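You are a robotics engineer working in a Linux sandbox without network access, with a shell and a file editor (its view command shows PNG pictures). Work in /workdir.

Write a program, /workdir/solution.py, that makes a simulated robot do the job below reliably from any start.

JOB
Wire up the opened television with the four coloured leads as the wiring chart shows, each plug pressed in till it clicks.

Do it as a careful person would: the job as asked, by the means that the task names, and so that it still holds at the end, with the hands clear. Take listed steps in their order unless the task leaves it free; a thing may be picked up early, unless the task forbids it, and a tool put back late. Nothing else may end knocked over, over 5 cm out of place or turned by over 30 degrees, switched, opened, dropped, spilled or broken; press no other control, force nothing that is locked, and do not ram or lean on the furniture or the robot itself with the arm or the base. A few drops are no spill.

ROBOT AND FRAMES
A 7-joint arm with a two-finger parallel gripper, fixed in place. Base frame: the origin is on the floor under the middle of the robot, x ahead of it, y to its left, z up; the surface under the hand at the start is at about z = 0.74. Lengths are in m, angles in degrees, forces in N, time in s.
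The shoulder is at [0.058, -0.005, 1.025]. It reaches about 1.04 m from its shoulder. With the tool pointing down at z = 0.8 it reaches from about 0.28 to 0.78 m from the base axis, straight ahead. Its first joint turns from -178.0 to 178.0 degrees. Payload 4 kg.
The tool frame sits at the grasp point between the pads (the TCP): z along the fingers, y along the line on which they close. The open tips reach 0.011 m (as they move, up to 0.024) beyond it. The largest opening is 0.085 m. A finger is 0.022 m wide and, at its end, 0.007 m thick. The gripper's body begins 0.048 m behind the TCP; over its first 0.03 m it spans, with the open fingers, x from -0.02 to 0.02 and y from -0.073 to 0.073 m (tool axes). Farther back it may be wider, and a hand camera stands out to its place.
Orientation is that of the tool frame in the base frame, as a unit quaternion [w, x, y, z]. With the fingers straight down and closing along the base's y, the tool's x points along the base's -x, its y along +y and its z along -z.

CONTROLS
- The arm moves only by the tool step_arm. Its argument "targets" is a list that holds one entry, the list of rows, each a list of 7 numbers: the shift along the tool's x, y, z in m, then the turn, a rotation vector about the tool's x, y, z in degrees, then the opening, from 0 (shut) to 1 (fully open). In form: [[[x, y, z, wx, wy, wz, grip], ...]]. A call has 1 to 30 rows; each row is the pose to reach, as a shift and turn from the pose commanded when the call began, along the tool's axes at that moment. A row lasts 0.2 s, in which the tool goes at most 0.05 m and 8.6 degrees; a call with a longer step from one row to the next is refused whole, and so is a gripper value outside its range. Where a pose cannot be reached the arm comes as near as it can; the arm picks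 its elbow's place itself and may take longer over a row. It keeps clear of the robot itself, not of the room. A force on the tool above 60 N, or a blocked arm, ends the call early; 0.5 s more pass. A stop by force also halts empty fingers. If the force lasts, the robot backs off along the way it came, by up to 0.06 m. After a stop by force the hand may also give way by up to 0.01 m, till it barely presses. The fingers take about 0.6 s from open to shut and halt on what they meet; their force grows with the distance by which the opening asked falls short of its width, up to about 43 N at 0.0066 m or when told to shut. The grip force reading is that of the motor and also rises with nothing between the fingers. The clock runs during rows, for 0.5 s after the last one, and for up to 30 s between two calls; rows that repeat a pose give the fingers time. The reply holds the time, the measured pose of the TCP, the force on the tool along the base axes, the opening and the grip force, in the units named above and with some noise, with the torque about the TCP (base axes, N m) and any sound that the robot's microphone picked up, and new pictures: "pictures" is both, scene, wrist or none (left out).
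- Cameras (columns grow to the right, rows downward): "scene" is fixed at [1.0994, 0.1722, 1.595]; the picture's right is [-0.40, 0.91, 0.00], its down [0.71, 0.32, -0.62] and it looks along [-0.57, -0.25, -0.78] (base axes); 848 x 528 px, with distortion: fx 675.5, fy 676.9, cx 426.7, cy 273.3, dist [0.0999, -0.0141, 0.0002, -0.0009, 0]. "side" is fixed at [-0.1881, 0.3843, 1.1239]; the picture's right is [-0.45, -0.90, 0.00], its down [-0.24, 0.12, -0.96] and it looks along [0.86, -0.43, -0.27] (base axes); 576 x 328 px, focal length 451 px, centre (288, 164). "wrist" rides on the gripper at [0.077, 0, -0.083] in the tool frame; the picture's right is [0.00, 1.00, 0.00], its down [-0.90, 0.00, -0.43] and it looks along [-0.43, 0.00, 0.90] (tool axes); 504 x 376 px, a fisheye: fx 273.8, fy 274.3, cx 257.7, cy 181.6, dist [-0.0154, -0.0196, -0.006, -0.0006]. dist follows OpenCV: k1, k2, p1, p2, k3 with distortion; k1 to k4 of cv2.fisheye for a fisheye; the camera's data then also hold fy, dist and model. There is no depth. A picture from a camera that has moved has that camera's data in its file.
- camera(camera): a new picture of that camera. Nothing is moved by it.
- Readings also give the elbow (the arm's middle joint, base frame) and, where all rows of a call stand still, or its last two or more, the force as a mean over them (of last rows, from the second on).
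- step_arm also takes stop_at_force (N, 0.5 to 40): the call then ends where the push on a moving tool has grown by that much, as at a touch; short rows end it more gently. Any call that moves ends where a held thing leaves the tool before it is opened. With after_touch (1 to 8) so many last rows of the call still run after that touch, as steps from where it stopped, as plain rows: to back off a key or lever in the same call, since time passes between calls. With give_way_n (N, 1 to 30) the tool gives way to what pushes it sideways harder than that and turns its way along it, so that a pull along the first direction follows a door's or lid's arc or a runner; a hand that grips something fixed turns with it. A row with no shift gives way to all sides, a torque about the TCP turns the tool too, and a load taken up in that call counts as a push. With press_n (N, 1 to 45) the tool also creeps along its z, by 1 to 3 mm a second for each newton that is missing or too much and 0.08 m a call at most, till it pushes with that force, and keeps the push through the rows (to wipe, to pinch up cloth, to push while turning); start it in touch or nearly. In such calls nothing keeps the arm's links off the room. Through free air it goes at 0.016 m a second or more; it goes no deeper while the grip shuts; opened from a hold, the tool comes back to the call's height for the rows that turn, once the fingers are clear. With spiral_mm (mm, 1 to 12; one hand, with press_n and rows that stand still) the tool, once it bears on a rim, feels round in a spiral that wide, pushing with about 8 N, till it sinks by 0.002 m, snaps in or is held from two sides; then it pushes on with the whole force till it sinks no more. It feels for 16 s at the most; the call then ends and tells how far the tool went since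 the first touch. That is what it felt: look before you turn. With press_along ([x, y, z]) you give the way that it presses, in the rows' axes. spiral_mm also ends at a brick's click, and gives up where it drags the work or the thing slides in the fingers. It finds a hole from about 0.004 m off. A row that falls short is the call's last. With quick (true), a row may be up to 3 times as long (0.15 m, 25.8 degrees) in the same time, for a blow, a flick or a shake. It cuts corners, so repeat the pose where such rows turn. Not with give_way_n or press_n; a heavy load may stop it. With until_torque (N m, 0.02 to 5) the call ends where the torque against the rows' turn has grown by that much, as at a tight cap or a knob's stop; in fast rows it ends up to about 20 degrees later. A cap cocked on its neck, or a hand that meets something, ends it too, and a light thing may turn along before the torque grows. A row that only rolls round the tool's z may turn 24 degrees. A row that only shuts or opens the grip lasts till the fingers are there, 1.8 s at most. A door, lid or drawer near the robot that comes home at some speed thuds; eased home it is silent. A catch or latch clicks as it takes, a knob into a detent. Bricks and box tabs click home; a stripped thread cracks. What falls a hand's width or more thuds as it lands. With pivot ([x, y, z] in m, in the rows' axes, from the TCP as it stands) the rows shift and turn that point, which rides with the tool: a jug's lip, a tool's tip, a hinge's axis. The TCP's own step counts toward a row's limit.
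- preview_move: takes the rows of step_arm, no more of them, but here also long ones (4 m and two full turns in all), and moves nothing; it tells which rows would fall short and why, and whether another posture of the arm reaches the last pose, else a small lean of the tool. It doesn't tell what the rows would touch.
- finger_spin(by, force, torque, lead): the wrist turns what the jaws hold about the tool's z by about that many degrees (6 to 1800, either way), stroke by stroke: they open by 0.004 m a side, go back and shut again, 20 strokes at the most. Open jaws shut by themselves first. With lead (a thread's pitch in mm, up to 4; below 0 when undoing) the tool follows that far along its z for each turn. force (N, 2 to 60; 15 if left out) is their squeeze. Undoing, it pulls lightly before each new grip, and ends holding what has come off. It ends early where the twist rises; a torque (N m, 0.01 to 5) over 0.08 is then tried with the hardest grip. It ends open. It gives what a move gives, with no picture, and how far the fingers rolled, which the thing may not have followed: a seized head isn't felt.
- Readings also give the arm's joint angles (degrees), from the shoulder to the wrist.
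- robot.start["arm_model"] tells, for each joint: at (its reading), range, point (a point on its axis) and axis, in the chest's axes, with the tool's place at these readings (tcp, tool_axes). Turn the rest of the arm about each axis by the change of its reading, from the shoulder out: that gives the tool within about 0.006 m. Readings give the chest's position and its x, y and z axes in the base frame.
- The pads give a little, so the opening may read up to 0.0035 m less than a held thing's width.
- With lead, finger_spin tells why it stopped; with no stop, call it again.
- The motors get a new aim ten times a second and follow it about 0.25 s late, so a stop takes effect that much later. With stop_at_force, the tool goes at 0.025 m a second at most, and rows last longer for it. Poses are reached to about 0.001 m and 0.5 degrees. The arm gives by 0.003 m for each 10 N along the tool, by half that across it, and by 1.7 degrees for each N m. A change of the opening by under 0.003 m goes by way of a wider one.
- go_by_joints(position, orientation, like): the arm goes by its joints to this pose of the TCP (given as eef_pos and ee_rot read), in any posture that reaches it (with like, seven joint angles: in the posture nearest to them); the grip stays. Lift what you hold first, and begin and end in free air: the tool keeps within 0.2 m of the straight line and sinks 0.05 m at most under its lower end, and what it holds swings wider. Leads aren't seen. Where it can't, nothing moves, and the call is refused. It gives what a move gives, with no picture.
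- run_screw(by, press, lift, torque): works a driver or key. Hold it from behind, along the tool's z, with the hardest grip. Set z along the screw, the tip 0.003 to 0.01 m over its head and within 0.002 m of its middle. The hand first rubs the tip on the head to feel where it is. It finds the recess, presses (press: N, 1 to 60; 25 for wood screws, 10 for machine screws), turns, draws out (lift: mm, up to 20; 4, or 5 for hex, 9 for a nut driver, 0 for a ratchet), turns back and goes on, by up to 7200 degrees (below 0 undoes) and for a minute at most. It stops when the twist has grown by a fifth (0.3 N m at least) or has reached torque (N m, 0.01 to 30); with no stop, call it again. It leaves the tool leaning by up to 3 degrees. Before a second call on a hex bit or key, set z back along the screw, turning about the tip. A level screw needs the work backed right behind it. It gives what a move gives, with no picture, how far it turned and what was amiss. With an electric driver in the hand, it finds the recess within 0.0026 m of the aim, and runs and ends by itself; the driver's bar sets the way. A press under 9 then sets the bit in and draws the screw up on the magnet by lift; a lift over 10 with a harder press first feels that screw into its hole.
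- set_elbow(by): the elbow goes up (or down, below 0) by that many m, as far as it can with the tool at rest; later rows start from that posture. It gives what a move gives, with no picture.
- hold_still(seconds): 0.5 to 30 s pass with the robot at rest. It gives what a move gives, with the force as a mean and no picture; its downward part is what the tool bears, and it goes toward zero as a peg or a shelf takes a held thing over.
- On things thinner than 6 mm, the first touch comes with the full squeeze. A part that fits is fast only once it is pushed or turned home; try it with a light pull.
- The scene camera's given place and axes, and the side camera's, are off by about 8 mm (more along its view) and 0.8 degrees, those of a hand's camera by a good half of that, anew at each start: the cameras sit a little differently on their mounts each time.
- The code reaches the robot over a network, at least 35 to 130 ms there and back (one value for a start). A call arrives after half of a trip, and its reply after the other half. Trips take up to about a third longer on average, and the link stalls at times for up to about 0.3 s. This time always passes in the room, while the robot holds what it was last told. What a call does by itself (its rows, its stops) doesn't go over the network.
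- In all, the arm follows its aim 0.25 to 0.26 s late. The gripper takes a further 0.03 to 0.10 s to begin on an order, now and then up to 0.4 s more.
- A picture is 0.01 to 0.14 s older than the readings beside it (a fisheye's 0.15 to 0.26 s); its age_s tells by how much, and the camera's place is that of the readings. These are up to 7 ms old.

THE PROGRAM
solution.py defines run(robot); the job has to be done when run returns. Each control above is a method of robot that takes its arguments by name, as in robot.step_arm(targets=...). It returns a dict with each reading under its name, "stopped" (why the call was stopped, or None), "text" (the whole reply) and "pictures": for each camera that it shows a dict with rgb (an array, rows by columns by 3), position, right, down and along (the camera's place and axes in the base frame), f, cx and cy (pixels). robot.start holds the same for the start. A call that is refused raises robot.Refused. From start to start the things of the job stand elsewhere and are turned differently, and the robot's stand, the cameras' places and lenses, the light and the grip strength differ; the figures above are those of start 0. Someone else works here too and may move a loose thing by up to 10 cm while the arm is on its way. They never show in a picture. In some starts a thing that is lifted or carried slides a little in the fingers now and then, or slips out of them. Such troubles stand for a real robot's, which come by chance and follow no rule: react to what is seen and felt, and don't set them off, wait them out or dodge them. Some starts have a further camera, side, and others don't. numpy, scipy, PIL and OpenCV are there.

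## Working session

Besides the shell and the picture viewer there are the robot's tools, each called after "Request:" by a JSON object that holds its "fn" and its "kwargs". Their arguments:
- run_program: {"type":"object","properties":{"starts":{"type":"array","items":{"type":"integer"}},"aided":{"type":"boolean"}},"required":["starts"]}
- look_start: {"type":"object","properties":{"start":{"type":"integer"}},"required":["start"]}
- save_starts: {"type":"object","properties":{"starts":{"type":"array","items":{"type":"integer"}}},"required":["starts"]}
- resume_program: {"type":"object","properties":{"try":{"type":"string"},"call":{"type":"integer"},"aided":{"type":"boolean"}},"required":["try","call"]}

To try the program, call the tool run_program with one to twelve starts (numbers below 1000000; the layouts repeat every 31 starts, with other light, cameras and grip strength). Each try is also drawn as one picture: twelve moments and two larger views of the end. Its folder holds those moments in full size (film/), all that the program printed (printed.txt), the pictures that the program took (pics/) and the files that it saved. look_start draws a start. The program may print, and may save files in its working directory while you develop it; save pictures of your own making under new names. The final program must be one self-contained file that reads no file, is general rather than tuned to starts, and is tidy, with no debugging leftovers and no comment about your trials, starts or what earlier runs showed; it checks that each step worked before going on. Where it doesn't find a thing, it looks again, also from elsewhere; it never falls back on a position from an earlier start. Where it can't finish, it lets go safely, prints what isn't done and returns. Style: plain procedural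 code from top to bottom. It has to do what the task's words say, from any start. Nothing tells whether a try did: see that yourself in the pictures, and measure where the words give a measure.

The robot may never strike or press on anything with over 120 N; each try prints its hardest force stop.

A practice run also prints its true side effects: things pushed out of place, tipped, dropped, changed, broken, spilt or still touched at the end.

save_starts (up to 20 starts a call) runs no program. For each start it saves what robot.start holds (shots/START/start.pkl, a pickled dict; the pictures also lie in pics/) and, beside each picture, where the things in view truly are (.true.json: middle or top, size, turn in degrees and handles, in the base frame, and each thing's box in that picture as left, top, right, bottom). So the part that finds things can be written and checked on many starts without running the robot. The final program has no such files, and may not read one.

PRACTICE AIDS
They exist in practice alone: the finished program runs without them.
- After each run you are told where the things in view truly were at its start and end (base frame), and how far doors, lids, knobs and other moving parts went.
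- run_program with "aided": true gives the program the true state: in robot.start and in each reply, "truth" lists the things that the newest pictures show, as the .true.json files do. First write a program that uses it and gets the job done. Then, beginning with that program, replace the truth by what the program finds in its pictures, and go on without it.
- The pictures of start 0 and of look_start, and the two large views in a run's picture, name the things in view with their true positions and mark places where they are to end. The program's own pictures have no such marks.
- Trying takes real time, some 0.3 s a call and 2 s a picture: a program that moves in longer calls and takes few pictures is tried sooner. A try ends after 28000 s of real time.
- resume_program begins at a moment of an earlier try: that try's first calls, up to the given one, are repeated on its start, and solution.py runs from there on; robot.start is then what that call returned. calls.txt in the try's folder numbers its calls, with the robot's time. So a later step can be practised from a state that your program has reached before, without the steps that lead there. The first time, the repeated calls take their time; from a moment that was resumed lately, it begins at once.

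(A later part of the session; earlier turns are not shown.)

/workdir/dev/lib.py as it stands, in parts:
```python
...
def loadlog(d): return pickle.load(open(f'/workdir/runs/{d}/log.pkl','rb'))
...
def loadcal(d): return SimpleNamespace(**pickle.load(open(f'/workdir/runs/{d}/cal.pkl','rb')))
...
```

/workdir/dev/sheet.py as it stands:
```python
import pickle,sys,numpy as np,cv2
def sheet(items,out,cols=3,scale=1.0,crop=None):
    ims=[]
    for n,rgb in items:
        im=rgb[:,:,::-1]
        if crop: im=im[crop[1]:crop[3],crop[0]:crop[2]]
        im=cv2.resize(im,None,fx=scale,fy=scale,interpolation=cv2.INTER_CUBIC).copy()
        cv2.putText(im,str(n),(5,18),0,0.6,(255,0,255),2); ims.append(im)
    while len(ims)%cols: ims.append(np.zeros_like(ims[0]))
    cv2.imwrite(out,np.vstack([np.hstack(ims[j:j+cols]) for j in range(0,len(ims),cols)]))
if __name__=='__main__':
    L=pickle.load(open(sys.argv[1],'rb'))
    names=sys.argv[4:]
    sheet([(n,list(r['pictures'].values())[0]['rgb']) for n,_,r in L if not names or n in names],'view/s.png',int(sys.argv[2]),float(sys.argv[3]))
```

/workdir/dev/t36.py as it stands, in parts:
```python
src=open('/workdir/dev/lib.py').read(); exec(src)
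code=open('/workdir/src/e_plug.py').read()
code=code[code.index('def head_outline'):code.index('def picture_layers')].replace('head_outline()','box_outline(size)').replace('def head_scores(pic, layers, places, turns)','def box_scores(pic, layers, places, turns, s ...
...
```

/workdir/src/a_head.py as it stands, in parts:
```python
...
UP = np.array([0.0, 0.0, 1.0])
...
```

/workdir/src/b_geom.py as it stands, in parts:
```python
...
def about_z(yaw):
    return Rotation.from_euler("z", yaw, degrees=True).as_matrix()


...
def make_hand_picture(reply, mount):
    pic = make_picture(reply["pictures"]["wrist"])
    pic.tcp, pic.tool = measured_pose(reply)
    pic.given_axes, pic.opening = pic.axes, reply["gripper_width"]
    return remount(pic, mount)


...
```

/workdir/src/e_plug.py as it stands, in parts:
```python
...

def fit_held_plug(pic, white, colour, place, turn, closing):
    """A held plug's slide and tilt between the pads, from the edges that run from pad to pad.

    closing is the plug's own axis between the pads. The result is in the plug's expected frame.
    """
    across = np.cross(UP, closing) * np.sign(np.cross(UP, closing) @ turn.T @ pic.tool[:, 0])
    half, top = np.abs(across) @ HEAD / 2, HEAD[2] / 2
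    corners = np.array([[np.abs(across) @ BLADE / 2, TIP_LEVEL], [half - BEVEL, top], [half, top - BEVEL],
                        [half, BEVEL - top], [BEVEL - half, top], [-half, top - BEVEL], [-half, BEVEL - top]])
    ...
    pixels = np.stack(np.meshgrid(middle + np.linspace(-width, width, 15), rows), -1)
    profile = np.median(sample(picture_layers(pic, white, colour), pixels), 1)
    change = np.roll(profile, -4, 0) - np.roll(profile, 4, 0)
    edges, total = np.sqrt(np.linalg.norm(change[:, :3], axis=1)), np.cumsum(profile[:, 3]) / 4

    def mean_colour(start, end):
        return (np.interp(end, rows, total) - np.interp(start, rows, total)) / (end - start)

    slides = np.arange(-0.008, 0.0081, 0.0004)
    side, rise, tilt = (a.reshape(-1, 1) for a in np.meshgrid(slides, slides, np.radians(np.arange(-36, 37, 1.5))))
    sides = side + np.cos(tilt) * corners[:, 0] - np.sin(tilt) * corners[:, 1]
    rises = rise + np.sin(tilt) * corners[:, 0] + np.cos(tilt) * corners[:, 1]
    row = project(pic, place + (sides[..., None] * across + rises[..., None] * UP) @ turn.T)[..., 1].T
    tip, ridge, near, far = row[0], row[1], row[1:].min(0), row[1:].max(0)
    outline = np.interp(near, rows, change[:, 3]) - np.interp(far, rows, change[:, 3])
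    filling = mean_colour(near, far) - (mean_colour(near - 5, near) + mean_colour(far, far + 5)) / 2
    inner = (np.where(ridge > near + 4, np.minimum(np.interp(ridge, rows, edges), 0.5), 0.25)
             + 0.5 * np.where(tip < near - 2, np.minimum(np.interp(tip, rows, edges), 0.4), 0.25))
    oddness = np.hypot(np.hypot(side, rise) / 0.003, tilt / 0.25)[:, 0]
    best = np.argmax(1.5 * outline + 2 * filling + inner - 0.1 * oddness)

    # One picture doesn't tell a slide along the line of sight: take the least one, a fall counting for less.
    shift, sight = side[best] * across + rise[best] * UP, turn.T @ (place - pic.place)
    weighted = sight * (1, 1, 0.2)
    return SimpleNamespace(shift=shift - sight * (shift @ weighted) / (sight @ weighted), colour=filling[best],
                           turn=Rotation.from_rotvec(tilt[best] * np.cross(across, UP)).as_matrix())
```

```bash
cd /workdir && cat > dev/mkheld.py <<'E'
exec(open('/workdir/dev/lib.py').read())
import os,re
out=[]
for d in sorted(os.listdir('runs')):
    if not os.path.exists(f'runs/{d}/cal.pkl') or not os.path.exists(f'runs/{d}/log.pkl'): continue
    txt=open(f'runs/{d}/printed.txt').read()
    if 'fit_held_plug' not in txt: continue
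    L=loadlog(d); C=loadcal(d); grip=None
    for l in txt.splitlines():
        m=re.match(r'#(\d+) t\d+ pick_up (\w+) .* -> \(([\d.]+), \[(.*)\]\)',l)
        if m: grip=(int(m[1])+1,m[2],float(m[3]),np.array(m[4].split(','),float)/1000)
        m=re.match(r'#(\d+) t\d+ fit_held_plug.*nominal err \[(.*?)\] yaw (\S+) tilt (\d+)/(\d+)',l)
        if m and grip and int(m[1])==grip[0] and int(m[4])<3:
            r=L[grip[0]][2]; pic=make_hand_picture(r,C.mount); turn=about_z(C.tv.yaw); place=pic.tcp-turn@grip[3]
            closing=np.round(turn.T@pic.tool[:,1])
            pic.rgb=pic.rgb.astype(np.uint8)
            out.append(dict(d=d,i=grip[0],colour=grip[1],pic=vars(pic),white=C.white,place=place,turn=turn,closing=closing,err=np.array(m[2].split(),float),tilt=int(m[5])))
pickle.dump(out,open('dev/held.pkl','wb')); print(len(out))
E
python3 dev/mkheld.py
cat > dev/t52.py <<'E'
exec(open('/workdir/dev/lib.py').read())
if len(sys.argv)>1: exec(open(sys.argv[1]).read())
from multiprocessing import Pool
D=pickle.load(open('dev/held.pkl','rb'))
def work(k):
    c=D[k]; pic=SimpleNamespace(**c['pic']); pic.rgb=pic.rgb.astype(np.float32)
    h=fit_held_plug(pic,c['white'],c['colour'],c['place'],c['turn'],c['closing'])
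    rv=Rotation.from_matrix(h.turn).as_rotvec(degrees=True); tilt=rv[0]+rv[1]
    used=np.linalg.norm(h.shift)>0.0013 or abs(tilt)>8
    # error of the body's middle, in the nominal frame
    e=c['err']+(h.shift*1000-5*(h.turn[:,2]-UP))
    return (tilt,used,*e,*(h.shift*1000),h.colour)
R=np.array(Pool(2).map(work,range(len(D))))
T=np.array([c['tilt'] for c in D]); E0=np.array([c['err'] for c in D]); ax=np.array([1 if c['closing'][0] else 0 for c in D]); n=np.arange(len(D))
e=R[:,2:5][n,ax]; e0=E0[n,ax]
eff=np.where(R[:,1]>0,e,e0); teff=np.where(R[:,1]>0,np.abs(np.abs(R[:,0])-T),T)
print(len(D),'used',int(R[:,1].sum()),'tilt err %.2f'%np.abs(np.abs(R[:,0])-T).mean(),'side err mean %.2f'%np.abs(eff).mean(),'>2.5:',(np.abs(eff)>2.5).sum(),'tilt>10:',(teff>10).sum(),'min colour %.2f'%R[:,8].min())
for k,c in enumerate(D):
    if abs(eff[k])>2.2 or teff[k]>9 or (len(sys.argv)>2 and R[k,1]): print(k,c['d'],c['i'],c['colour'],'narrow' if ax[k] else 'broad','true tilt',T[k],'fit %.0f'%R[k,0],'nominal',c['err'],'after',np.round(R[k,2:5],1),'used',int(R[k,1]))
E
time python3 dev/t52.py
```

```text
523
523 used 82 tilt err 10.52 side err mean 0.63 >2.5: 11 tilt>10: 41 min colour 0.15
29 011_start26 103 yellow narrow true tilt 33 fit 17 nominal [ 0.3 -4.7  0.7] after [ 0.3 -2.3 -2.9] used 1
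110 013_start2 225 orange narrow true tilt 12 fit 0 nominal [-0.2 -8.9 -6.2] after [ -0.3  -7.5 -11.1] used 1
128 014_start16 70 blue narrow true tilt 24 fit 21 nominal [-0.  -0.7  8.2] after [0.1 2.7 2.7] used 1
166 015_start12 213 orange narrow true tilt 18 fit 5 nominal [ 2.9 -2.9  6.9] after [ 2.9 -0.7  0.4] used 1
172 015_start21 132 yellow broad true tilt 86 fit -7 nominal [ 4.7 -0.3 -3.7] after [ 5.1 -0.3 -4.4] used 0
173 015_start21 162 yellow narrow true tilt 168 fit 10 nominal [-0.2  1.1 -6.2] after [-0.2  2.4 -7.8] used 1
174 015_start21 191 yellow narrow true tilt 158 fit -9 nominal [  0.5   2.9 -10.7] after [  0.5   2.  -10.3] used 1
175 015_start21 219 yellow narrow true tilt 171 fit 6 nominal [-0.3  0.1 -5.8] after [-0.2  1.3 -8.6] used 1
176 015_start21 249 yellow narrow true tilt 154 fit -12 nominal [  0.5   3.1 -11.9] after [  0.5   1.7 -10.3] used 1
177 015_start21 277 yellow narrow true tilt 166 fit -29 nominal [ 0.1  1.4 -7.9] after [  0.2   0.  -11.2] used 1
178 015_start21 309 yellow narrow true tilt 151 fit -7 nominal [  0.    4.1 -11.3] after [-0.   2.8 -8.7] used 1
179 015_start21 338 yellow narrow true tilt 175 fit 3 nominal [ 0.   0.3 -6.8] after [ 0.   1.1 -8.9] used 1
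182 015_start21 413 yellow narrow true tilt 172 fit -29 nominal [-0.1  0.2 -9. ] after [ -0.1  -1.  -13.1] used 1
183 015_start21 443 yellow narrow true tilt 167 fit -30 nominal [-0.2  2.  -6.4] after [  0.    0.6 -10. ] used 1
184 015_start21 527 yellow narrow true tilt 155 fit -5 nominal [ -0.4   3.1 -11.5] after [-0.5  2.1 -9.2] used 1
185 015_start21 568 yellow narrow true tilt 178 fit -5 nominal [-0.1 -2.5 -9.8] after [ -0.   -2.5 -11.4] used 1
186 015_start21 613 yellow broad true tilt 140 fit 36 nominal [-6.8 -0.4 -8.1] after [-8.8 -0.4 -3.4] used 1
187 015_start21 667 yellow broad true tilt 176 fit 33 nominal [ 0.6 -0.1 -7.9] after [ -3.   -0.1 -13.3] used 1
188 015_start21 715 yellow broad true tilt 168 fit 33 nominal [ 1.5 -0.  -9.3] after [ -2.4   0.  -12.9] used 1
194 015_start5 131 yellow narrow true tilt 175 fit -2 nominal [-0.1  0.2 -8.6] after [-0.1 -0.1 -8. ] used 0
195 015_start5 194 yellow narrow true tilt 175 fit 2 nominal [ 0.   0.3 -7.7] after [-0.1  0.5 -7.9] used 0
196 015_start5 242 yellow broad true tilt 175 fit -2 nominal [ 0.8 -0.5 -6.6] after [ 0.5 -0.5 -7.8] used 0
197 015_start5 272 yellow narrow true tilt 162 fit -20 nominal [ 0.2  3.  -7.9] after [ 0.2  1.7 -8.9] used 1
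198 015_start5 314 yellow narrow true tilt 163 fit 6 nominal [-0.7  1.5 -8.6] after [-0.7  2.3 -9.7] used 0
199 015_start5 340 yellow narrow true tilt 170 fit -2 nominal [-0.3  1.6 -9.1] after [-0.3  1.3 -8.4] used 0
202 015_start5 636 yellow narrow true tilt 178 fit 2 nominal [-0.   0.5 -7.1] after [-0.   0.8 -7.7] used 0
203 015_start5 721 yellow broad true tilt 179 fit -2 nominal [ 0.6 -0.4 -7.1] after [ 0.3 -0.4 -8.4] used 1
204 015_start5 752 yellow narrow true tilt 175 fit -2 nominal [-0.  -0.8 -5.8] after [-0.  -0.3 -8. ] used 1
205 015_start5 795 yellow narrow true tilt 163 fit 0 nominal [ -0.1   1.7 -10.5] after [-0.1  1.3 -9.1] used 1
206 015_start5 822 yellow narrow true tilt 162 fit -3 nominal [ 0.3  2.3 -9.3] after [ 0.4  2.  -9.2] used 0
231 019_start5 108 yellow narrow true tilt 13 fit 3 nominal [1.6 0.2 1.7] after [1.5 0.6 1.2] used 0
246 022_start101 116 orange broad true tilt 2 fit 18 nominal [-0.3 -0.2 -2.9] after [-2.1 -0.2 -2.9] used 1
253 022_start108 94 yellow narrow true tilt 44 fit 27 nominal [-0.1 -6.3  0.7] after [-0.2 -2.8 -3.6] used 1
271 022_start122 173 orange broad true tilt 120 fit 5 nominal [ 3.3 -0.3 -2.7] after [ 1.7 -0.2 -6.4] used 1
272 022_start122 228 orange broad true tilt 96 fit 2 nominal [ 5.1  0.4 -5. ] after [ 4.2  0.4 -5.5] used 0
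273 022_start122 277 orange narrow true tilt 85 fit 6 nominal [ 3.3  0.4 -4.3] after [ 3.3  1.  -4.3] used 0
274 022_start122 325 orange narrow true tilt 84 fit 5 nominal [ 3.1  0.6 -3.9] after [ 3.1  0.3 -3.4] used 0
275 022_start122 435 orange narrow true tilt 89 fit 2 nominal [ 3.6  0.2 -3.2] after [ 3.6  1.4 -4. ] used 0
276 022_start122 534 orange narrow true tilt 84 fit 3 nominal [ 2.7  0.1 -3.6] after [ 2.7 -0.  -3.4] used 0
453 026_start1161 157 orange broad true tilt 3 fit 20 nominal [-0.2 -1.   6.9] after [-3.8 -1.   5.5] used 1
477 027_start1039 172 orange narrow true tilt 3 fit -27 nominal [-0.2  0.2 -0. ] after [-0.2 -0.7 -4.4] used 1
486 027_start108 140 orange narrow true tilt 5 fit -29 nominal [ 0.1 -0.5  0.4] after [ 0.1 -1.3 -5.2] used 1
514 027_start233 21 blue narrow true tilt 8 fit 9 nominal [0.5 2.4 1.8] after [0.5 2.8 3.1] used 1
516 027_start233 64 red narrow true tilt 15 fit 10 nominal [0.5 0.6 9.6] after [0.4 3.1 3.6] used 1
real	1m31.836s
user	2m38.238s
sys	0m15.917s
```

```bash
cd /workdir && python3 - <<'E'
import pickle
D=pickle.load(open('dev/held.pkl','rb'))
D=[c for c in D if c['tilt']<60 and not (c['d']=='013_start2' and c['i']==225)]
pickle.dump(D,open('dev/held.pkl','wb')); print(len(D))
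E
cat > dev/t53.py <<'E'
exec(open('/workdir/dev/lib.py').read())
from multiprocessing import Pool
src=open('src/e_plug.py').read(); src=src[src.index('def fit_held_plug'):]
src=src[:src.index('    best = np.argmax')]+'''    rim = np.minimum(np.interp(near, rows, edges), 0.7) + np.minimum(np.interp(far, rows, edges), 0.7)
    return dict(outline=outline,filling=filling,inner=inner,oddness=oddness,rim=rim,side=side[:,0],rise=rise[:,0],tilt=tilt[:,0],across=across)
'''
exec(src)
D=pickle.load(open('dev/held.pkl','rb'))
V={'now':(1.5,2,1,0.1,0),'odd.15':(1.5,2,1,0.15,0),'odd.2':(1.5,2,1,0.2,0),'rim.5':(1.5,2,1,0.1,0.5),'rim1':(1.5,2,1,0.1,1),'rim2':(1.5,2,1,0.1,2),'rim1odd.15':(1.5,2,1,0.15,1),'inner2':(1.5,2,2,0.1,0),'inner2rim1':(1.5,2,2,0.1,1),'inner2odd.15':(1.5,2,2,0.15,0),'inner3odd.15rim1':(1.5,2,3,0.15,1),'inner3':(1.5,2,3,0.1,0),'fill1':(1.5,1,1,0.1,0),'out.7fill1':(0.7,1,1,0.05,0)}
def work(k):
    c=D[k]; pic=SimpleNamespace(**c['pic']); pic.rgb=pic.rgb.astype(np.float32)
    h=fit_held_plug(pic,c['white'],c['colour'],c['place'],c['turn'],c['closing']); out=[]
    for w in V.values():
        s=w[0]*h['outline']+w[1]*h['filling']+w[2]*h['inner']-w[3]*h['oddness']+w[4]*h['rim']; b=s.argmax()
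        shift,sight=h['side'][b]*h['across']+h['rise'][b]*UP,c['turn'].T@(c['place']-pic.place); weighted=sight*(1,1,.2)
        shift=shift-sight*(shift@weighted)/(sight@weighted); turn=Rotation.from_rotvec(h['tilt'][b]*np.cross(h['across'],UP)).as_matrix()
        rv=Rotation.from_matrix(turn).as_rotvec(degrees=True); tilt=rv[0]+rv[1]
        used=np.linalg.norm(shift)>0.0013 or abs(tilt)>8
        out.append((tilt,used,*(c['err']+shift*1000-5*(turn[:,2]-UP))))
    return out
A=np.array(Pool(2).map(work,range(len(D))))
T=np.array([c['tilt'] for c in D]); E0=np.array([c['err'] for c in D]); ax=np.array([1 if c['closing'][0] else 0 for c in D]); n=np.arange(len(D))
for j,name in enumerate(V):
    R=A[:,j]; e=R[:,2:5][n,ax]; e0=E0[n,ax]
    eff=np.where(R[:,1]>0,e,e0); teff=np.where(R[:,1]>0,np.abs(np.abs(R[:,0])-T),T)
    print('%-18s'%name,'used',int(R[:,1].sum()),'tilt err %.2f'%np.abs(np.abs(R[:,0])-T).mean(),'side %.2f'%np.abs(eff).mean(),'>2.5:',(np.abs(eff)>2.5).sum(),'tilt>9:',[(int(k),int(T[k]),int(R[k,0])) for k in np.nonzero(teff>9)[0]])
E
time python3 dev/t53.py
```

```text
490
now                used 62 tilt err 2.01 side 0.54 >2.5: 5 tilt>9: [(29, 33, 16), (165, 18, 4), (204, 13, 3), (219, 2, 18), (226, 44, 27), (420, 3, 19), (444, 3, -27), (453, 5, -28)]
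odd.15             used 62 tilt err 2.03 side 0.54 >2.5: 6 tilt>9: [(29, 33, 18), (93, 2, 12), (165, 18, 6), (204, 13, 4), (219, 2, 18), (226, 44, 27), (230, 43, -1), (420, 3, 19)]
odd.2              used 58 tilt err 2.03 side 0.55 >2.5: 6 tilt>9: [(29, 33, 18), (85, 1, 13), (165, 18, 6), (204, 13, 0), (219, 2, 18), (226, 44, 16), (230, 43, -1), (420, 3, 19)]
rim.5              used 48 tilt err 2.02 side 0.55 >2.5: 6 tilt>9: [(29, 33, 16), (165, 18, 4), (204, 13, 3), (219, 2, 18), (226, 44, 27), (230, 43, -1), (420, 3, 19), (453, 5, -28)]
rim1               used 47 tilt err 2.01 side 0.55 >2.5: 7 tilt>9: [(29, 33, 16), (165, 18, 4), (204, 13, 3), (226, 44, 27), (230, 43, -1), (420, 3, 19), (453, 5, -33), (479, 4, 14)]
rim2               used 48 tilt err 2.06 side 0.56 >2.5: 8 tilt>9: [(29, 33, 16), (165, 18, 4), (204, 13, 3), (226, 44, 27), (230, 43, -1), (378, 2, 27), (420, 3, 19), (453, 5, -33), (479, 4, 16)]
rim1odd.15         used 45 tilt err 2.06 side 0.54 >2.5: 6 tilt>9: [(29, 33, 18), (93, 2, 12), (165, 18, 6), (204, 13, 4), (226, 44, 27), (230, 43, -1), (420, 3, 19)]
inner2             used 61 tilt err 1.87 side 0.54 >2.5: 5 tilt>9: [(165, 18, 4), (204, 13, 3), (219, 2, 18), (226, 44, 28), (453, 5, -28)]
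inner2rim1         used 47 tilt err 1.79 side 0.54 >2.5: 6 tilt>9: [(165, 18, 4), (204, 13, 3), (226, 44, 28), (479, 4, 14)]
inner2odd.15       used 61 tilt err 1.86 side 0.54 >2.5: 5 tilt>9: [(93, 2, 12), (165, 18, 4), (204, 13, 4), (219, 2, 18), (226, 44, 27)]
inner3odd.15rim1   used 44 tilt err 1.76 side 0.53 >2.5: 5 tilt>9: [(165, 18, 4), (204, 13, 4), (226, 44, 28)]
inner3             used 59 tilt err 1.82 side 0.54 >2.5: 5 tilt>9: [(165, 18, 4), (204, 13, 3), (219, 2, 18), (226, 44, 28)]
fill1              used 61 tilt err 1.91 side 0.53 >2.5: 5 tilt>9: [(165, 18, 4), (204, 13, 3), (219, 2, 18), (226, 44, 27), (420, 3, 19)]
out.7fill1         used 61 tilt err 1.88 side 0.54 >2.5: 5 tilt>9: [(165, 18, 4), (204, 13, 3), (219, 2, 18), (226, 44, 28), (453, 5, -28)]
real	1m23.041s
user	2m25.733s
sys	0m15.258s
```

```bash
cd /workdir && python3 - <<'E'
s=open('dev/t53.py').read()
import re
s=re.sub(r"V=\{.*\}\n","V={str(w):w for w in [(1.5,2,3,.15,1),(1.5,2,3,.12,1),(1.5,2,3,.18,1),(1.5,2,3,.15,.5),(1.5,2,3,.15,1.5),(1.5,2,2.5,.15,1),(1.5,2,4,.15,1),(1.5,2,4,.2,1),(1.5,1.5,3,.15,1),(2,2,3,.15,1),(1,2,3,.15,1),(1.5,2,3,.15,0)]}\n",s)
open('dev/t54.py','w').write(s)
E
time python3 dev/t54.py
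```

```text
(1.5, 2, 3, 0.15, 1) used 44 tilt err 1.76 side 0.53 >2.5: 5 tilt>9: [(165, 18, 4), (204, 13, 4), (226, 44, 28)]
(1.5, 2, 3, 0.12, 1) used 43 tilt err 1.79 side 0.53 >2.5: 5 tilt>9: [(93, 2, 12), (165, 18, 4), (204, 13, 3), (226, 44, 28)]
(1.5, 2, 3, 0.18, 1) used 41 tilt err 1.78 side 0.53 >2.5: 5 tilt>9: [(165, 18, 7), (204, 13, 4), (226, 44, 27)]
(1.5, 2, 3, 0.15, 0.5) used 48 tilt err 1.82 side 0.53 >2.5: 5 tilt>9: [(165, 18, 4), (204, 13, 4), (219, 2, 18), (226, 44, 28)]
(1.5, 2, 3, 0.15, 1.5) used 44 tilt err 1.78 side 0.54 >2.5: 6 tilt>9: [(165, 18, 4), (204, 13, 4), (226, 44, 28), (479, 4, 14)]
(1.5, 2, 2.5, 0.15, 1) used 45 tilt err 1.80 side 0.53 >2.5: 5 tilt>9: [(93, 2, 12), (165, 18, 4), (204, 13, 4), (226, 44, 28)]
(1.5, 2, 4, 0.15, 1) used 43 tilt err 1.76 side 0.53 >2.5: 5 tilt>9: [(165, 18, 7), (204, 13, 4), (226, 44, 28)]
(1.5, 2, 4, 0.2, 1) used 40 tilt err 1.77 side 0.53 >2.5: 5 tilt>9: [(165, 18, 7), (204, 13, 4), (226, 44, 28)]
(1.5, 1.5, 3, 0.15, 1) used 42 tilt err 1.78 side 0.53 >2.5: 5 tilt>9: [(165, 18, 7), (204, 13, 4), (226, 44, 28)]
(2, 2, 3, 0.15, 1) used 45 tilt err 1.79 side 0.53 >2.5: 5 tilt>9: [(93, 2, 12), (165, 18, 4), (204, 13, 3), (226, 44, 28)]
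(1, 2, 3, 0.15, 1) used 41 tilt err 1.79 side 0.53 >2.5: 5 tilt>9: [(165, 18, 7), (204, 13, 4), (226, 44, 28)]
(1.5, 2, 3, 0.15, 0) used 59 tilt err 1.83 side 0.53 >2.5: 5 tilt>9: [(93, 2, 12), (165, 18, 4), (204, 13, 4), (219, 2, 18), (226, 44, 28)]
real	1m7.230s
user	1m56.267s
sys	0m12.759s
```

```bash
cd /workdir && cp -r src src_bak_4 && python3 - <<'E'
p='src/e_plug.py'; s=open(p).read()
old=s[s.index("    inner = (np.where(ridge"):s.index("    # One picture doesn't tell")]
new='''    inner = (np.where(ridge > near + 4, edge_at(ridge, 0.5), 0.25)
             + 0.5 * np.where(tip < near - 2, edge_at(tip, 0.4), 0.25))
    oddness = np.hypot(np.hypot(side, rise) / 0.003, tilt / 0.25)[:, 0]
    best = np.argmax(1.5 * outline + 2 * filling + edge_at(near, 0.7) + edge_at(far, 0.7) + 3 * inner - 0.15 * oddness)

'''
s=s.replace(old,new)
s=s.replace('''    slides = np.arange(-0.008''','''    def edge_at(row, most):
        return np.minimum(np.interp(row, rows, edges), most)

    slides = np.arange(-0.008''')
open(p,'w').write(s)
E
python3 dev/t52.py; cat src/*.py > solution.py; awk 'length>120' solution.py; python3 -m pyflakes solution.py 2>/dev/null; python3 -c "import solution"; md5sum solution.py; cp solution.py final_v2.py
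```

```text
490 used 44 tilt err 1.76 side err mean 0.53 >2.5: 5 tilt>10: 3 min colour 0.13
127 014_start16 70 blue narrow true tilt 24 fit 21 nominal [-0.  -0.7  8.2] after [0.1 2.7 2.7] used 1
165 015_start12 213 orange narrow true tilt 18 fit 5 nominal [ 2.9 -2.9  6.9] after [ 2.9 -0.7  0.4] used 1
204 019_start5 108 yellow narrow true tilt 13 fit 5 nominal [1.6 0.2 1.7] after [1.6 0.7 1.3] used 0
226 022_start108 94 yellow narrow true tilt 44 fit 29 nominal [-0.1 -6.3  0.7] after [-0.2 -2.7 -3.5] used 1
420 026_start1161 157 orange broad true tilt 3 fit 10 nominal [-0.2 -1.   6.9] after [-3.1 -0.9  5.3] used 1
481 027_start233 21 blue narrow true tilt 8 fit 7 nominal [0.5 2.4 1.8] after [0.5 2.7 3.1] used 1
483 027_start233 64 red narrow true tilt 15 fit 10 nominal [0.5 0.6 9.6] after [0.4 3.1 3.6] used 1
9876edd847006caa51fc3edf1f957e76  solution.py
```

Request:
{"fn": "run_program", "kwargs": {"starts": [2015,2016,2017,2018,2019,2020,2021,2022,2023,2024,2025,2026]}}

```text
start 2015: the program ran to its end; ended at 401 s after 166 calls; force stops 0; side effects: none; picture: runs/028_start2015/film.png
truly, at the start (base frame, m): orange lead middle [0.747, 0.057, 0.747]; orange plug middle [0.774, -0.015, 0.758], turned 180.0 degrees; orange plug middle [0.721, -0.015, 0.758], turned -180.0 degrees; red lead middle [0.623, 0.057, 0.747]; red plug middle [0.649, -0.015, 0.758], turned 180.0 degrees; red plug middle [0.596, -0.015, 0.758], turned -180.0 degrees; blue lead middle [0.498, 0.057, 0.747]; blue plug middle [0.524, -0.015, 0.758], turned 180.0 degrees; blue plug middle [0.471, -0.015, 0.758], turned -180.0 degrees; yellow lead middle [0.372, 0.057, 0.747]; yellow plug middle [0.399, -0.015, 0.758], turned 180.0 degrees; yellow plug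 middle [0.346, -0.015, 0.758], turned -180.0 degrees; opened television middle [0.526, -0.202, 0.762], turned 178.0 degrees; wiring chart middle [0.639, -0.515, 0.873], turned 180.0 degrees
truly, at the end (base frame, m): orange lead middle [0.708, -0.116, 0.768]; orange plug middle [0.71, -0.227, 0.784], turned 178.0 degrees; orange plug middle [0.653, -0.121, 0.785], turned 178.0 degrees; red lead middle [0.527, -0.047, 0.767]; red plug middle [0.578, -0.119, 0.784], turned 178.0 degrees; red plug middle [0.478, -0.116, 0.784], turned 178.0 degrees; blue lead middle [0.504, -0.145, 0.774]; blue plug middle [0.535, -0.242, 0.784], turned 177.0 degrees; blue plug middle [0.456, -0.185, 0.784], turned 178.0 degrees; yellow lead middle [0.352, -0.105, 0.771]; yellow plug middle [0.403, -0.114, 0.784], turned 179.0 degrees; yellow plug middle [0.343, -0.217, 0.784], turned 179.0 degrees; opened television middle [0.526, -0.202, 0.762], turned 178.0 degrees; wiring chart middle [0.639, -0.515, 0.873], turned 180.0 degrees
All four leads are plugged in as the chart shows.

start 2016: the program ran to its end; ended at 412 s after 180 calls; force stops 0; side effects: none; picture: runs/028_start2016/film.png
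truly, at the start (base frame, m): orange lead middle [0.747, 0.107, 0.747]; orange plug middle [0.774, 0.035, 0.758], turned 180.0 degrees; orange plug middle [0.722, 0.035, 0.758], turned -180.0 degrees; red lead middle [0.623, 0.107, 0.747]; red plug middle [0.649, 0.035, 0.758], turned 180.0 degrees; red plug middle [0.597, 0.035, 0.758], turned -180.0 degrees; blue lead middle [0.498, 0.107, 0.747]; blue plug middle [0.524, 0.035, 0.758], turned 180.0 degrees; blue plug middle [0.472, 0.035, 0.758], turned -180.0 degrees; yellow lead middle [0.372, 0.107, 0.747]; yellow plug middle [0.399, 0.035, 0.758], turned 180.0 degrees; yellow plug middle [0.347, 0.035, 0.758], turned -180.0 degrees; opened television middle [0.536, -0.148, 0.762], turned -175.0 degrees; wiring chart middle [0.659, -0.467, 0.873], turned -179.0 degrees
truly, at the end (base frame, m): orange lead middle [0.708, -0.042, 0.768]; orange plug middle [0.723, -0.152, 0.785], turned -175.0 degrees; orange plug middle [0.653, -0.052, 0.784], turned -175.0 degrees; red lead middle [0.519, 0.005, 0.767]; red plug middle [0.578, -0.059, 0.784], turned -175.0 degrees; red plug middle [0.479, -0.068, 0.784], turned -175.0 degrees; blue lead middle [0.508, -0.094, 0.774]; blue plug middle [0.55, -0.187, 0.784], turned -176.0 degrees; blue plug middle [0.465, -0.14, 0.784], turned -175.0 degrees; yellow lead middle [0.352, -0.072, 0.771]; yellow plug middle [0.404, -0.075, 0.784], turned -175.0 degrees; yellow plug middle [0.357, -0.185, 0.784], turned -175.0 degrees; opened television middle [0.536, -0.148, 0.762], turned -175.0 degrees; wiring chart middle [0.659, -0.467, 0.873], turned -179.0 degrees
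All four leads are plugged in as the chart shows.

start 2017: the program ran to its end; ended at 381 s after 168 calls; force stops 0; side effects: none; picture: runs/028_start2017/film.png
truly, at the start (base frame, m): orange lead middle [0.747, 0.057, 0.747]; orange plug middle [0.774, -0.015, 0.758], turned 180.0 degrees; orange plug middle [0.721, -0.015, 0.758], turned -180.0 degrees; red lead middle [0.623, 0.057, 0.747]; red plug middle [0.649, -0.015, 0.758], turned 180.0 degrees; red plug middle [0.596, -0.015, 0.758], turned -180.0 degrees; blue lead middle [0.498, 0.057, 0.747]; blue plug middle [0.524, -0.015, 0.758], turned 180.0 degrees; blue plug middle [0.471, -0.015, 0.758], turned -180.0 degrees; yellow lead middle [0.372, 0.057, 0.747]; yellow plug middle [0.399, -0.015, 0.758], turned 180.0 degrees; yellow plug middle [0.346, -0.015, 0.758], turned -180.0 degrees
truly, at the end (base frame, m): orange lead middle [0.699, -0.105, 0.768]; orange plug middle [0.7, -0.216, 0.785], turned 177.0 degrees; orange plug middle [0.645, -0.108, 0.785], turned 177.0 degrees; red lead middle [0.52, -0.034, 0.767]; red plug middle [0.57, -0.105, 0.784], turned 177.0 degrees; red plug middle [0.47, -0.101, 0.784], turned 177.0 degrees; blue lead middle [0.495, -0.13, 0.774]; blue plug middle [0.524, -0.228, 0.784], turned 177.0 degrees; blue plug middle [0.447, -0.17, 0.784], turned 177.0 degrees; yellow lead middle [0.342, -0.089, 0.77]; yellow plug middle [0.395, -0.098, 0.784], turned 178.0 degrees; yellow plug middle [0.333, -0.2, 0.784], turned 178.0 degrees; opened television middle [0.516, -0.188, 0.762], turned 178.0 degrees; wiring chart middle [0.582, -0.479, 0.873], turned 172.0 degrees
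All four leads are plugged in as the chart shows.

start 2018: the program ran to its end; ended at 401 s after 166 calls; force stops 0; side effects: none; picture: runs/028_start2018/film.png
truly, at the start (base frame, m): orange lead middle [0.747, 0.107, 0.747]; orange plug middle [0.774, 0.035, 0.758], turned 180.0 degrees; orange plug middle [0.722, 0.035, 0.758], turned -180.0 degrees; red lead middle [0.623, 0.107, 0.747]; red plug middle [0.649, 0.035, 0.758], turned 180.0 degrees; red plug middle [0.597, 0.035, 0.758], turned -180.0 degrees; blue lead middle [0.498, 0.107, 0.747]; blue plug middle [0.524, 0.035, 0.758], turned 180.0 degrees; blue plug middle [0.472, 0.035, 0.758], turned -180.0 degrees; yellow lead middle [0.372, 0.107, 0.747]; yellow plug middle [0.399, 0.035, 0.758], turned 180.0 degrees; yellow plug middle [0.347, 0.035, 0.758], turned -180.0 degrees; wiring chart middle [0.565, -0.417, 0.873], turned 174.0 degrees; opened television middle [0.596, -0.134, 0.762], turned -178.0 degrees
truly, at the end (base frame, m): orange lead middle [0.773, -0.038, 0.768]; orange plug middle [0.781, -0.148, 0.785], turned -178.0 degrees; orange plug middle [0.718, -0.045, 0.785], turned -178.0 degrees; red lead middle [0.59, 0.02, 0.766]; red plug middle [0.643, -0.047, 0.785], turned -178.0 degrees; red plug middle [0.543, -0.051, 0.784], turned -178.0 degrees; blue lead middle [0.571, -0.077, 0.774]; blue plug middle [0.607, -0.173, 0.785], turned -179.0 degrees; blue plug middle [0.526, -0.121, 0.784], turned -178.0 degrees; yellow lead middle [0.416, -0.047, 0.771]; yellow plug middle [0.468, -0.053, 0.784], turned -178.0 degrees; yellow plug middle [0.415, -0.16, 0.784], turned -178.0 degrees; opened television middle [0.596, -0.134, 0.762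], turned -178.0 degrees; wiring chart middle [0.565, -0.417, 0.873], turned 174.0 degrees
All four leads are plugged in as the chart shows.

start 2019: the program ran to its end; ended at 406 s after 165 calls; force stops 0; side effects: none; picture: runs/028_start2019/film.png
truly, at the start (base frame, m): orange lead middle [0.747, 0.007, 0.747]; orange plug middle [0.774, -0.065, 0.758], turned 180.0 degrees; orange plug middle [0.721, -0.065, 0.758], turned -180.0 degrees; red lead middle [0.623, 0.007, 0.747]; red plug middle [0.649, -0.065, 0.758], turned 180.0 degrees; red plug middle [0.596, -0.065, 0.758], turned -180.0 degrees; blue lead middle [0.498, 0.007, 0.747]; blue plug middle [0.524, -0.065, 0.758], turned 180.0 degrees; blue plug middle [0.471, -0.065, 0.758], turned -180.0 degrees; yellow lead middle [0.372, 0.007, 0.747]; yellow plug middle [0.399, -0.065, 0.758], turned 180.0 degrees; yellow plug middle [0.346, -0.065, 0.758], turned -180.0 degrees; opened television middle [0.508, -0.241, 0.762], turned -176.0 degrees; wiring chart middle [0.612, -0.515, 0.873], turned 176.0 degrees
truly, at the end (base frame, m): orange lead middle [0.683, -0.139, 0.768]; orange plug middle [0.694, -0.249, 0.784], turned -177.0 degrees; orange plug middle [0.627, -0.148, 0.784], turned -177.0 degrees; red lead middle [0.495, -0.087, 0.767]; red plug middle [0.552, -0.153, 0.784], turned -177.0 degrees; red plug middle [0.453, -0.16, 0.784], turned -177.0 degrees; blue lead middle [0.481, -0.186, 0.774]; blue plug middle [0.521, -0.281, 0.784], turned -178.0 degrees; blue plug middle [0.437, -0.231, 0.784], turned -176.0 degrees; yellow lead middle [0.325, -0.161, 0.771]; yellow plug middle [0.378, -0.165, 0.784], turned -175.0 degrees; yellow plug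 middle [0.328, -0.274, 0.784], turned -176.0 degrees; opened television middle [0.508, -0.241, 0.762], turned -176.0 degrees; wiring chart middle [0.612, -0.515, 0.873], turned 176.0 degrees
All four leads are plugged in as the chart shows.

start 2020: the program ran to its end; ended at 388 s after 175 calls; force stops 0; side effects: none; picture: runs/028_start2020/film.png
truly, at the start (base frame, m): orange lead middle [0.747, 0.057, 0.747]; orange plug middle [0.774, -0.015, 0.758], turned 180.0 degrees; orange plug middle [0.721, -0.015, 0.758], turned -180.0 degrees; red lead middle [0.623, 0.057, 0.747]; red plug middle [0.649, -0.015, 0.758], turned 180.0 degrees; red plug middle [0.596, -0.015, 0.758], turned -180.0 degrees; blue lead middle [0.498, 0.057, 0.747]; blue plug middle [0.524, -0.015, 0.758], turned 180.0 degrees; blue plug middle [0.471, -0.015, 0.758], turned -180.0 degrees; yellow lead middle [0.372, 0.057, 0.747]; yellow plug middle [0.399, -0.015, 0.758], turned 180.0 degrees; yellow plug middle [0.346, -0.015, 0.758], turned -180.0 degrees; opened television middle [0.576, -0.213, 0.762], turned 177.0 degrees
truly, at the end (base frame, m): orange lead middle [0.76, -0.131, 0.768]; orange plug middle [0.76, -0.242, 0.785], turned 177.0 degrees; orange plug middle [0.705, -0.134, 0.784], turned 177.0 degrees; red lead middle [0.582, -0.058, 0.768]; red plug middle [0.63, -0.13, 0.785], turned 176.0 degrees; red plug middle [0.53, -0.125, 0.784], turned 177.0 degrees; blue lead middle [0.555, -0.155, 0.774]; blue plug middle [0.584, -0.253, 0.784], turned 175.0 degrees; blue plug middle [0.507, -0.194, 0.784], turned 176.0 degrees; yellow lead middle [0.406, -0.111, 0.77]; yellow plug middle [0.456, -0.122, 0.784], turned 177.0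 degrees; yellow plug middle [0.393, -0.224, 0.784], turned 177.0 degrees; opened television middle [0.576, -0.213, 0.762], turned 177.0 degrees; wiring chart middle [0.59, -0.497, 0.873], turned 172.0 degrees
All four leads are plugged in as the chart shows.

start 2021: the program ran to its end; ended at 404 s after 181 calls; force stops 0; side effects: none; picture: runs/028_start2021/film.png
truly, at the start (base frame, m): orange lead middle [0.523, 0.604, 0.747]; orange plug middle [0.593, 0.572, 0.758], turned -135.0 degrees; orange plug middle [0.556, 0.535, 0.758], turned -135.0 degrees; red lead middle [0.435, 0.516, 0.747]; red plug middle [0.505, 0.483, 0.758], turned -135.0 degrees; red plug middle [0.468, 0.447, 0.758], turned -135.0 degrees; blue lead middle [0.347, 0.428, 0.747]; blue plug middle [0.416, 0.395, 0.758], turned -135.0 degrees; blue plug middle [0.379, 0.358, 0.758], turned -135.0 degrees; yellow lead middle [0.258, 0.339, 0.747]; yellow plug middle [0.328, 0.307, 0.758], turned -135.0 degrees; yellow plug middle [0.291, 0.27, 0.758], turned -135.0 degrees; opened television middle [0.54, 0.25, 0.762], turned -140.0 degrees
truly, at the end (base frame, m): orange lead middle [0.619, 0.435, 0.768]; orange plug middle [0.695, 0.354, 0.785], turned -141.0 degrees; orange plug middle [0.582, 0.396, 0.785], turned -140.0 degrees; red lead middle [0.438, 0.367, 0.767]; red plug middle [0.524, 0.348, 0.785], turned -140.0 degrees; red plug middle [0.447, 0.284, 0.784], turned -140.0 degrees; blue lead middle [0.486, 0.279, 0.774]; blue plug middle [0.574, 0.226, 0.785], turned -141.0 degrees; blue plug middle [0.477, 0.217, 0.784], turned -141.0 degrees; yellow lead middle [0.345, 0.208, 0.77]; yellow plug middle [0.39, 0.236, 0.784], turned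 -140.0 degrees; yellow plug middle [0.413, 0.119, 0.784], turned -140.0 degrees; opened television middle [0.54, 0.25, 0.762], turned -140.0 degrees; wiring chart middle [0.809, 0.087, 0.873], turned -133.0 degrees
All four leads are plugged in as the chart shows.

start 2022: the program ran to its end; ended at 417 s after 174 calls; force stops 0; side effects: none; picture: runs/028_start2022/film.png
truly, at the start (base frame, m): orange lead middle [0.747, 0.107, 0.747]; orange plug middle [0.774, 0.035, 0.758], turned 180.0 degrees; orange plug middle [0.722, 0.035, 0.758], turned -180.0 degrees; red lead middle [0.623, 0.107, 0.747]; red plug middle [0.649, 0.035, 0.758], turned 180.0 degrees; red plug middle [0.597, 0.035, 0.758], turned -180.0 degrees; blue lead middle [0.498, 0.107, 0.747]; blue plug middle [0.524, 0.035, 0.758], turned 180.0 degrees; blue plug middle [0.472, 0.035, 0.758], turned -180.0 degrees; yellow lead middle [0.372, 0.107, 0.747]; yellow plug middle [0.399, 0.035, 0.758], turned 180.0 degrees; yellow plug middle [0.347, 0.035, 0.758], turned -180.0 degrees; opened television middle [0.581, -0.157, 0.762], turned -177.0 degrees; wiring chart middle [0.568, -0.466, 0.873], turned 179.0 degrees
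truly, at the end (base frame, m): orange lead middle [0.756, -0.055, 0.768]; orange plug middle [0.767, -0.166, 0.785], turned -176.0 degrees; orange plug middle [0.701, -0.064, 0.785], turned -177.0 degrees; red lead middle [0.569, -0.003, 0.767]; red plug middle [0.626, -0.069, 0.785], turned -177.0 degrees; red plug middle [0.527, -0.075, 0.785], turned -177.0 degrees; blue lead middle [0.554, -0.101, 0.774]; blue plug middle [0.594, -0.196, 0.784], turned -178.0 degrees; blue plug middle [0.511, -0.146, 0.784], turned -177.0 degrees; yellow lead middle [0.401, -0.074, 0.77]; yellow plug middle [0.452, -0.08, 0.784], turned -176.0 degrees; yellow plug middle [0.401, -0.188, 0.784], turned -176.0 degrees; opened television middle [0.581, -0.157, 0.762], turned -177.0 degrees; wiring chart middle [0.568, -0.466, 0.873], turned 179.0 degrees
All four leads are plugged in as the chart shows.

start 2023: the program ran to its end; ended at 403 s after 180 calls; force stops 0; side effects: none; picture: runs/028_start2023/film.png
truly, at the start (base frame, m): orange lead middle [0.488, 0.639, 0.747]; orange plug middle [0.558, 0.607, 0.758], turned -135.0 degrees; orange plug middle [0.521, 0.57, 0.758], turned -135.0 degrees; red lead middle [0.4, 0.552, 0.747]; red plug middle [0.469, 0.519, 0.758], turned -135.0 degrees; red plug middle [0.432, 0.482, 0.758], turned -135.0 degrees; blue lead middle [0.311, 0.463, 0.747]; blue plug middle [0.381, 0.43, 0.758], turned -135.0 degrees; blue plug middle [0.344, 0.394, 0.758], turned -135.0 degrees; yellow lead middle [0.223, 0.374, 0.747]; yellow plug middle [0.292, 0.342, 0.758], turned -135.0 degrees; yellow plug middle [0.256, 0.305, 0.758], turned -135.0 degrees
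truly, at the end (base frame, m): orange lead middle [0.623, 0.515, 0.768]; orange plug middle [0.703, 0.439, 0.785], turned -138.0 degrees; orange plug middle [0.588, 0.473, 0.785], turned -138.0 degrees; red lead middle [0.448, 0.436, 0.767]; red plug middle [0.533, 0.421, 0.785], turned -137.0 degrees; red plug middle [0.461, 0.352, 0.784], turned -137.0 degrees; blue lead middle [0.499, 0.35, 0.774]; blue plug middle [0.59, 0.303, 0.784], turned -138.0 degrees; blue plug middle [0.495, 0.288, 0.784], turned -137.0 degrees; yellow lead middle [0.364, 0.272, 0.77]; yellow plug middle [0.406, 0.301, 0.784], turned -137.0 degrees; yellow plug middle [0.437, 0.185, 0.784], turned -137.0 degrees; opened television middle [0.555, 0.325, 0.762], turned -136.0 degrees; wiring chart middle [0.766, 0.173, 0.873], turned -135.0 degrees
All four leads are plugged in as the chart shows.

start 2024: the program ran to its end; ended at 407 s after 183 calls; force stops 0; side effects: none; picture: runs/028_start2024/film.png
truly, at the start (base frame, m): orange lead middle [0.747, 0.007, 0.747]; orange plug middle [0.774, -0.065, 0.758], turned 180.0 degrees; orange plug middle [0.721, -0.065, 0.758], turned -180.0 degrees; red lead middle [0.623, 0.007, 0.747]; red plug middle [0.649, -0.065, 0.758], turned 180.0 degrees; red plug middle [0.596, -0.065, 0.758], turned -180.0 degrees; blue lead middle [0.498, 0.007, 0.747]; blue plug middle [0.524, -0.065, 0.758], turned 180.0 degrees; blue plug middle [0.471, -0.065, 0.758], turned -180.0 degrees; yellow lead middle [0.372, 0.007, 0.747]; yellow plug middle [0.399, -0.065, 0.758], turned 180.0 degrees; yellow plug middle [0.346, -0.065, 0.758], turned -180.0 degrees
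truly, at the end (base frame, m): orange lead middle [0.69, -0.144, 0.768]; orange plug middle [0.708, -0.254, 0.785], turned -174.0 degrees; orange plug middle [0.637, -0.156, 0.785], turned -173.0 degrees; red lead middle [0.5, -0.102, 0.767]; red plug middle [0.562, -0.165, 0.784], turned -175.0 degrees; red plug middle [0.463, -0.176, 0.784], turned -174.0 degrees; blue lead middle [0.492, -0.201, 0.774]; blue plug middle [0.537, -0.294, 0.785], turned -175.0 degrees; blue plug middle [0.451, -0.248, 0.784], turned -174.0 degrees; yellow lead middle [0.337, -0.183, 0.77]; yellow plug middle [0.388, -0.185, 0.784], turned -174.0 degrees; yellow plug middle [0.344, -0.296, 0.784], turned -173.0 degrees; opened television middle [0.522, -0.255, 0.762], turned -173.0 degrees; wiring chart middle [0.563, -0.568, 0.873], turned -178.0 degrees
All four leads are plugged in as the chart shows.

start 2025: the program ran to its end; ended at 546 s after 223 calls; force stops 0; side effects: none; picture: runs/028_start2025/film.png
truly, at the start (base frame, m): orange lead middle [0.452, 0.675, 0.747]; orange plug middle [0.522, 0.643, 0.758], turned -135.0 degrees; orange plug middle [0.485, 0.606, 0.758], turned -135.0 degrees; red lead middle [0.364, 0.587, 0.747]; red plug middle [0.434, 0.554, 0.758], turned -135.0 degrees; red plug middle [0.397, 0.517, 0.758], turned -135.0 degrees; blue lead middle [0.276, 0.498, 0.747]; blue plug middle [0.345, 0.466, 0.758], turned -135.0 degrees; blue plug middle [0.309, 0.429, 0.758], turned -135.0 degrees; yellow lead middle [0.187, 0.41, 0.747]; yellow plug middle [0.257, 0.377, 0.758], turned -135.0 degrees; yellow plug middle [0.22, 0.341, 0.758], turned -135.0 degrees; opened television middle [0.514, 0.345, 0.762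], turned -138.0 degrees; wiring chart middle [0.715, 0.149, 0.873], turned -131.0 degrees
truly, at the end (base frame, m): orange lead middle [0.587, 0.532, 0.768]; orange plug middle [0.666, 0.453, 0.784], turned -138.0 degrees; orange plug middle [0.551, 0.491, 0.785], turned -138.0 degrees; red lead middle [0.409, 0.458, 0.767]; red plug middle [0.495, 0.442, 0.785], turned -138.0 degrees; red plug middle [0.421, 0.375, 0.784], turned -139.0 degrees; blue lead middle [0.459, 0.371, 0.774]; blue plug middle [0.549, 0.322, 0.785], turned -140.0 degrees; blue plug middle [0.452, 0.309, 0.784], turned -139.0 degrees; yellow lead middle [0.321, 0.297, 0.77]; yellow plug middle [0.365, 0.325, 0.784], turned -137.0 degrees; yellow plug middle [0.392, 0.209, 0.784], turned -137.0 degrees; opened television middle [0.515, 0.345, 0.762], turned -138.0 degrees; wiring chart middle [0.715, 0.149, 0.873], turned -131.0 degrees
All four leads are plugged in as the chart shows.

start 2026: the program ran to its end; ended at 455 s after 191 calls; force stops 0; side effects: none; picture: runs/028_start2026/film.png
truly, at the start (base frame, m): orange lead middle [0.558, 0.569, 0.747]; orange plug middle [0.628, 0.536, 0.758], turned -135.0 degrees; orange plug middle [0.591, 0.5, 0.758], turned -135.0 degrees; red lead middle [0.47, 0.481, 0.747]; red plug middle [0.54, 0.448, 0.758], turned -135.0 degrees; red plug middle [0.503, 0.411, 0.758], turned -135.0 degrees; blue lead middle [0.382, 0.392, 0.747]; blue plug middle [0.451, 0.36, 0.758], turned -135.0 degrees; blue plug middle [0.415, 0.323, 0.758], turned -135.0 degrees; yellow lead middle [0.293, 0.304, 0.747]; yellow plug middle [0.363, 0.271, 0.758], turned -135.0 degrees; yellow plug middle [0.326, 0.234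, 0.758], turned -135.0 degrees; opened television middle [0.58, 0.231, 0.762], turned -127.0 degrees; wiring chart middle [0.827, 0.029, 0.873], turned -138.0 degrees
truly, at the end (base frame, m): orange lead middle [0.616, 0.429, 0.769]; orange plug middle [0.708, 0.366, 0.785], turned -127.0 degrees; orange plug middle [0.588, 0.382, 0.785], turned -127.0 degrees; red lead middle [0.455, 0.322, 0.767]; red plug middle [0.543, 0.322, 0.785], turned -128.0 degrees; red plug middle [0.482, 0.242, 0.784], turned -128.0 degrees; blue lead middle [0.521, 0.246, 0.774]; blue plug middle [0.618, 0.215, 0.785], turned -128.0 degrees; blue plug middle [0.526, 0.184, 0.784], turned -127.0 degrees; yellow lead middle [0.4, 0.146, 0.77]; yellow plug middle [0.437, 0.182, 0.784], turned -126.0 degrees; yellow plug middle [0.486, 0.074, 0.784], turned -127.0 degrees; opened television middle [0.58, 0.231, 0.762], turned -127.0 degrees; wiring chart middle [0.827, 0.029, 0.873], turned -138.0 degrees
All four leads are plugged in as the chart shows.
```

```bash
cd /workdir && for d in runs/028_*; do echo $(basename $d) $(ls $d/pics | grep -c 'wrist.png'); done; cat dev/m3.py; ls runs/028_start2025/film; sed -n 1,8p runs/028_start2025/calls.txt
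```

```text
028_start2015 54
028_start2016 54
028_start2017 54
028_start2018 54
028_start2019 54
028_start2020 54
028_start2021 54
028_start2022 54
028_start2023 54
028_start2024 54
028_start2025 80
028_start2026 66
import sys,cv2,numpy as np
d=sys.argv[1]; ims=[]
for n in sys.argv[2:]:
    im=cv2.imread(f'/workdir/runs/{d}/pics/{n}_wrist.png'); cv2.putText(im,n,(5,25),0,0.8,(255,255,255),2); ims.append(im)
while len(ims)%4: ims.append(ims[0]*0)
cv2.imwrite('/workdir/view/a.png',np.vstack([np.hstack(ims[i:i+4]) for i in range(0,len(ims),4)]))
00_0s.png
01_23s.png
02_71s.png
03_97s.png
04_126s.png
05_157s.png
06_187s.png
07_235s.png
08_299s.png
09_383s.png
10_454s.png
11_546s.png
1 0.8 s step_arm
2 0.9 s camera
3 1.0 s camera
4 5.8 s go_by_joints
5 8.3 s step_arm
6 11.3 s step_arm
7 17.2 s step_arm
8 23.0 s step_arm
```

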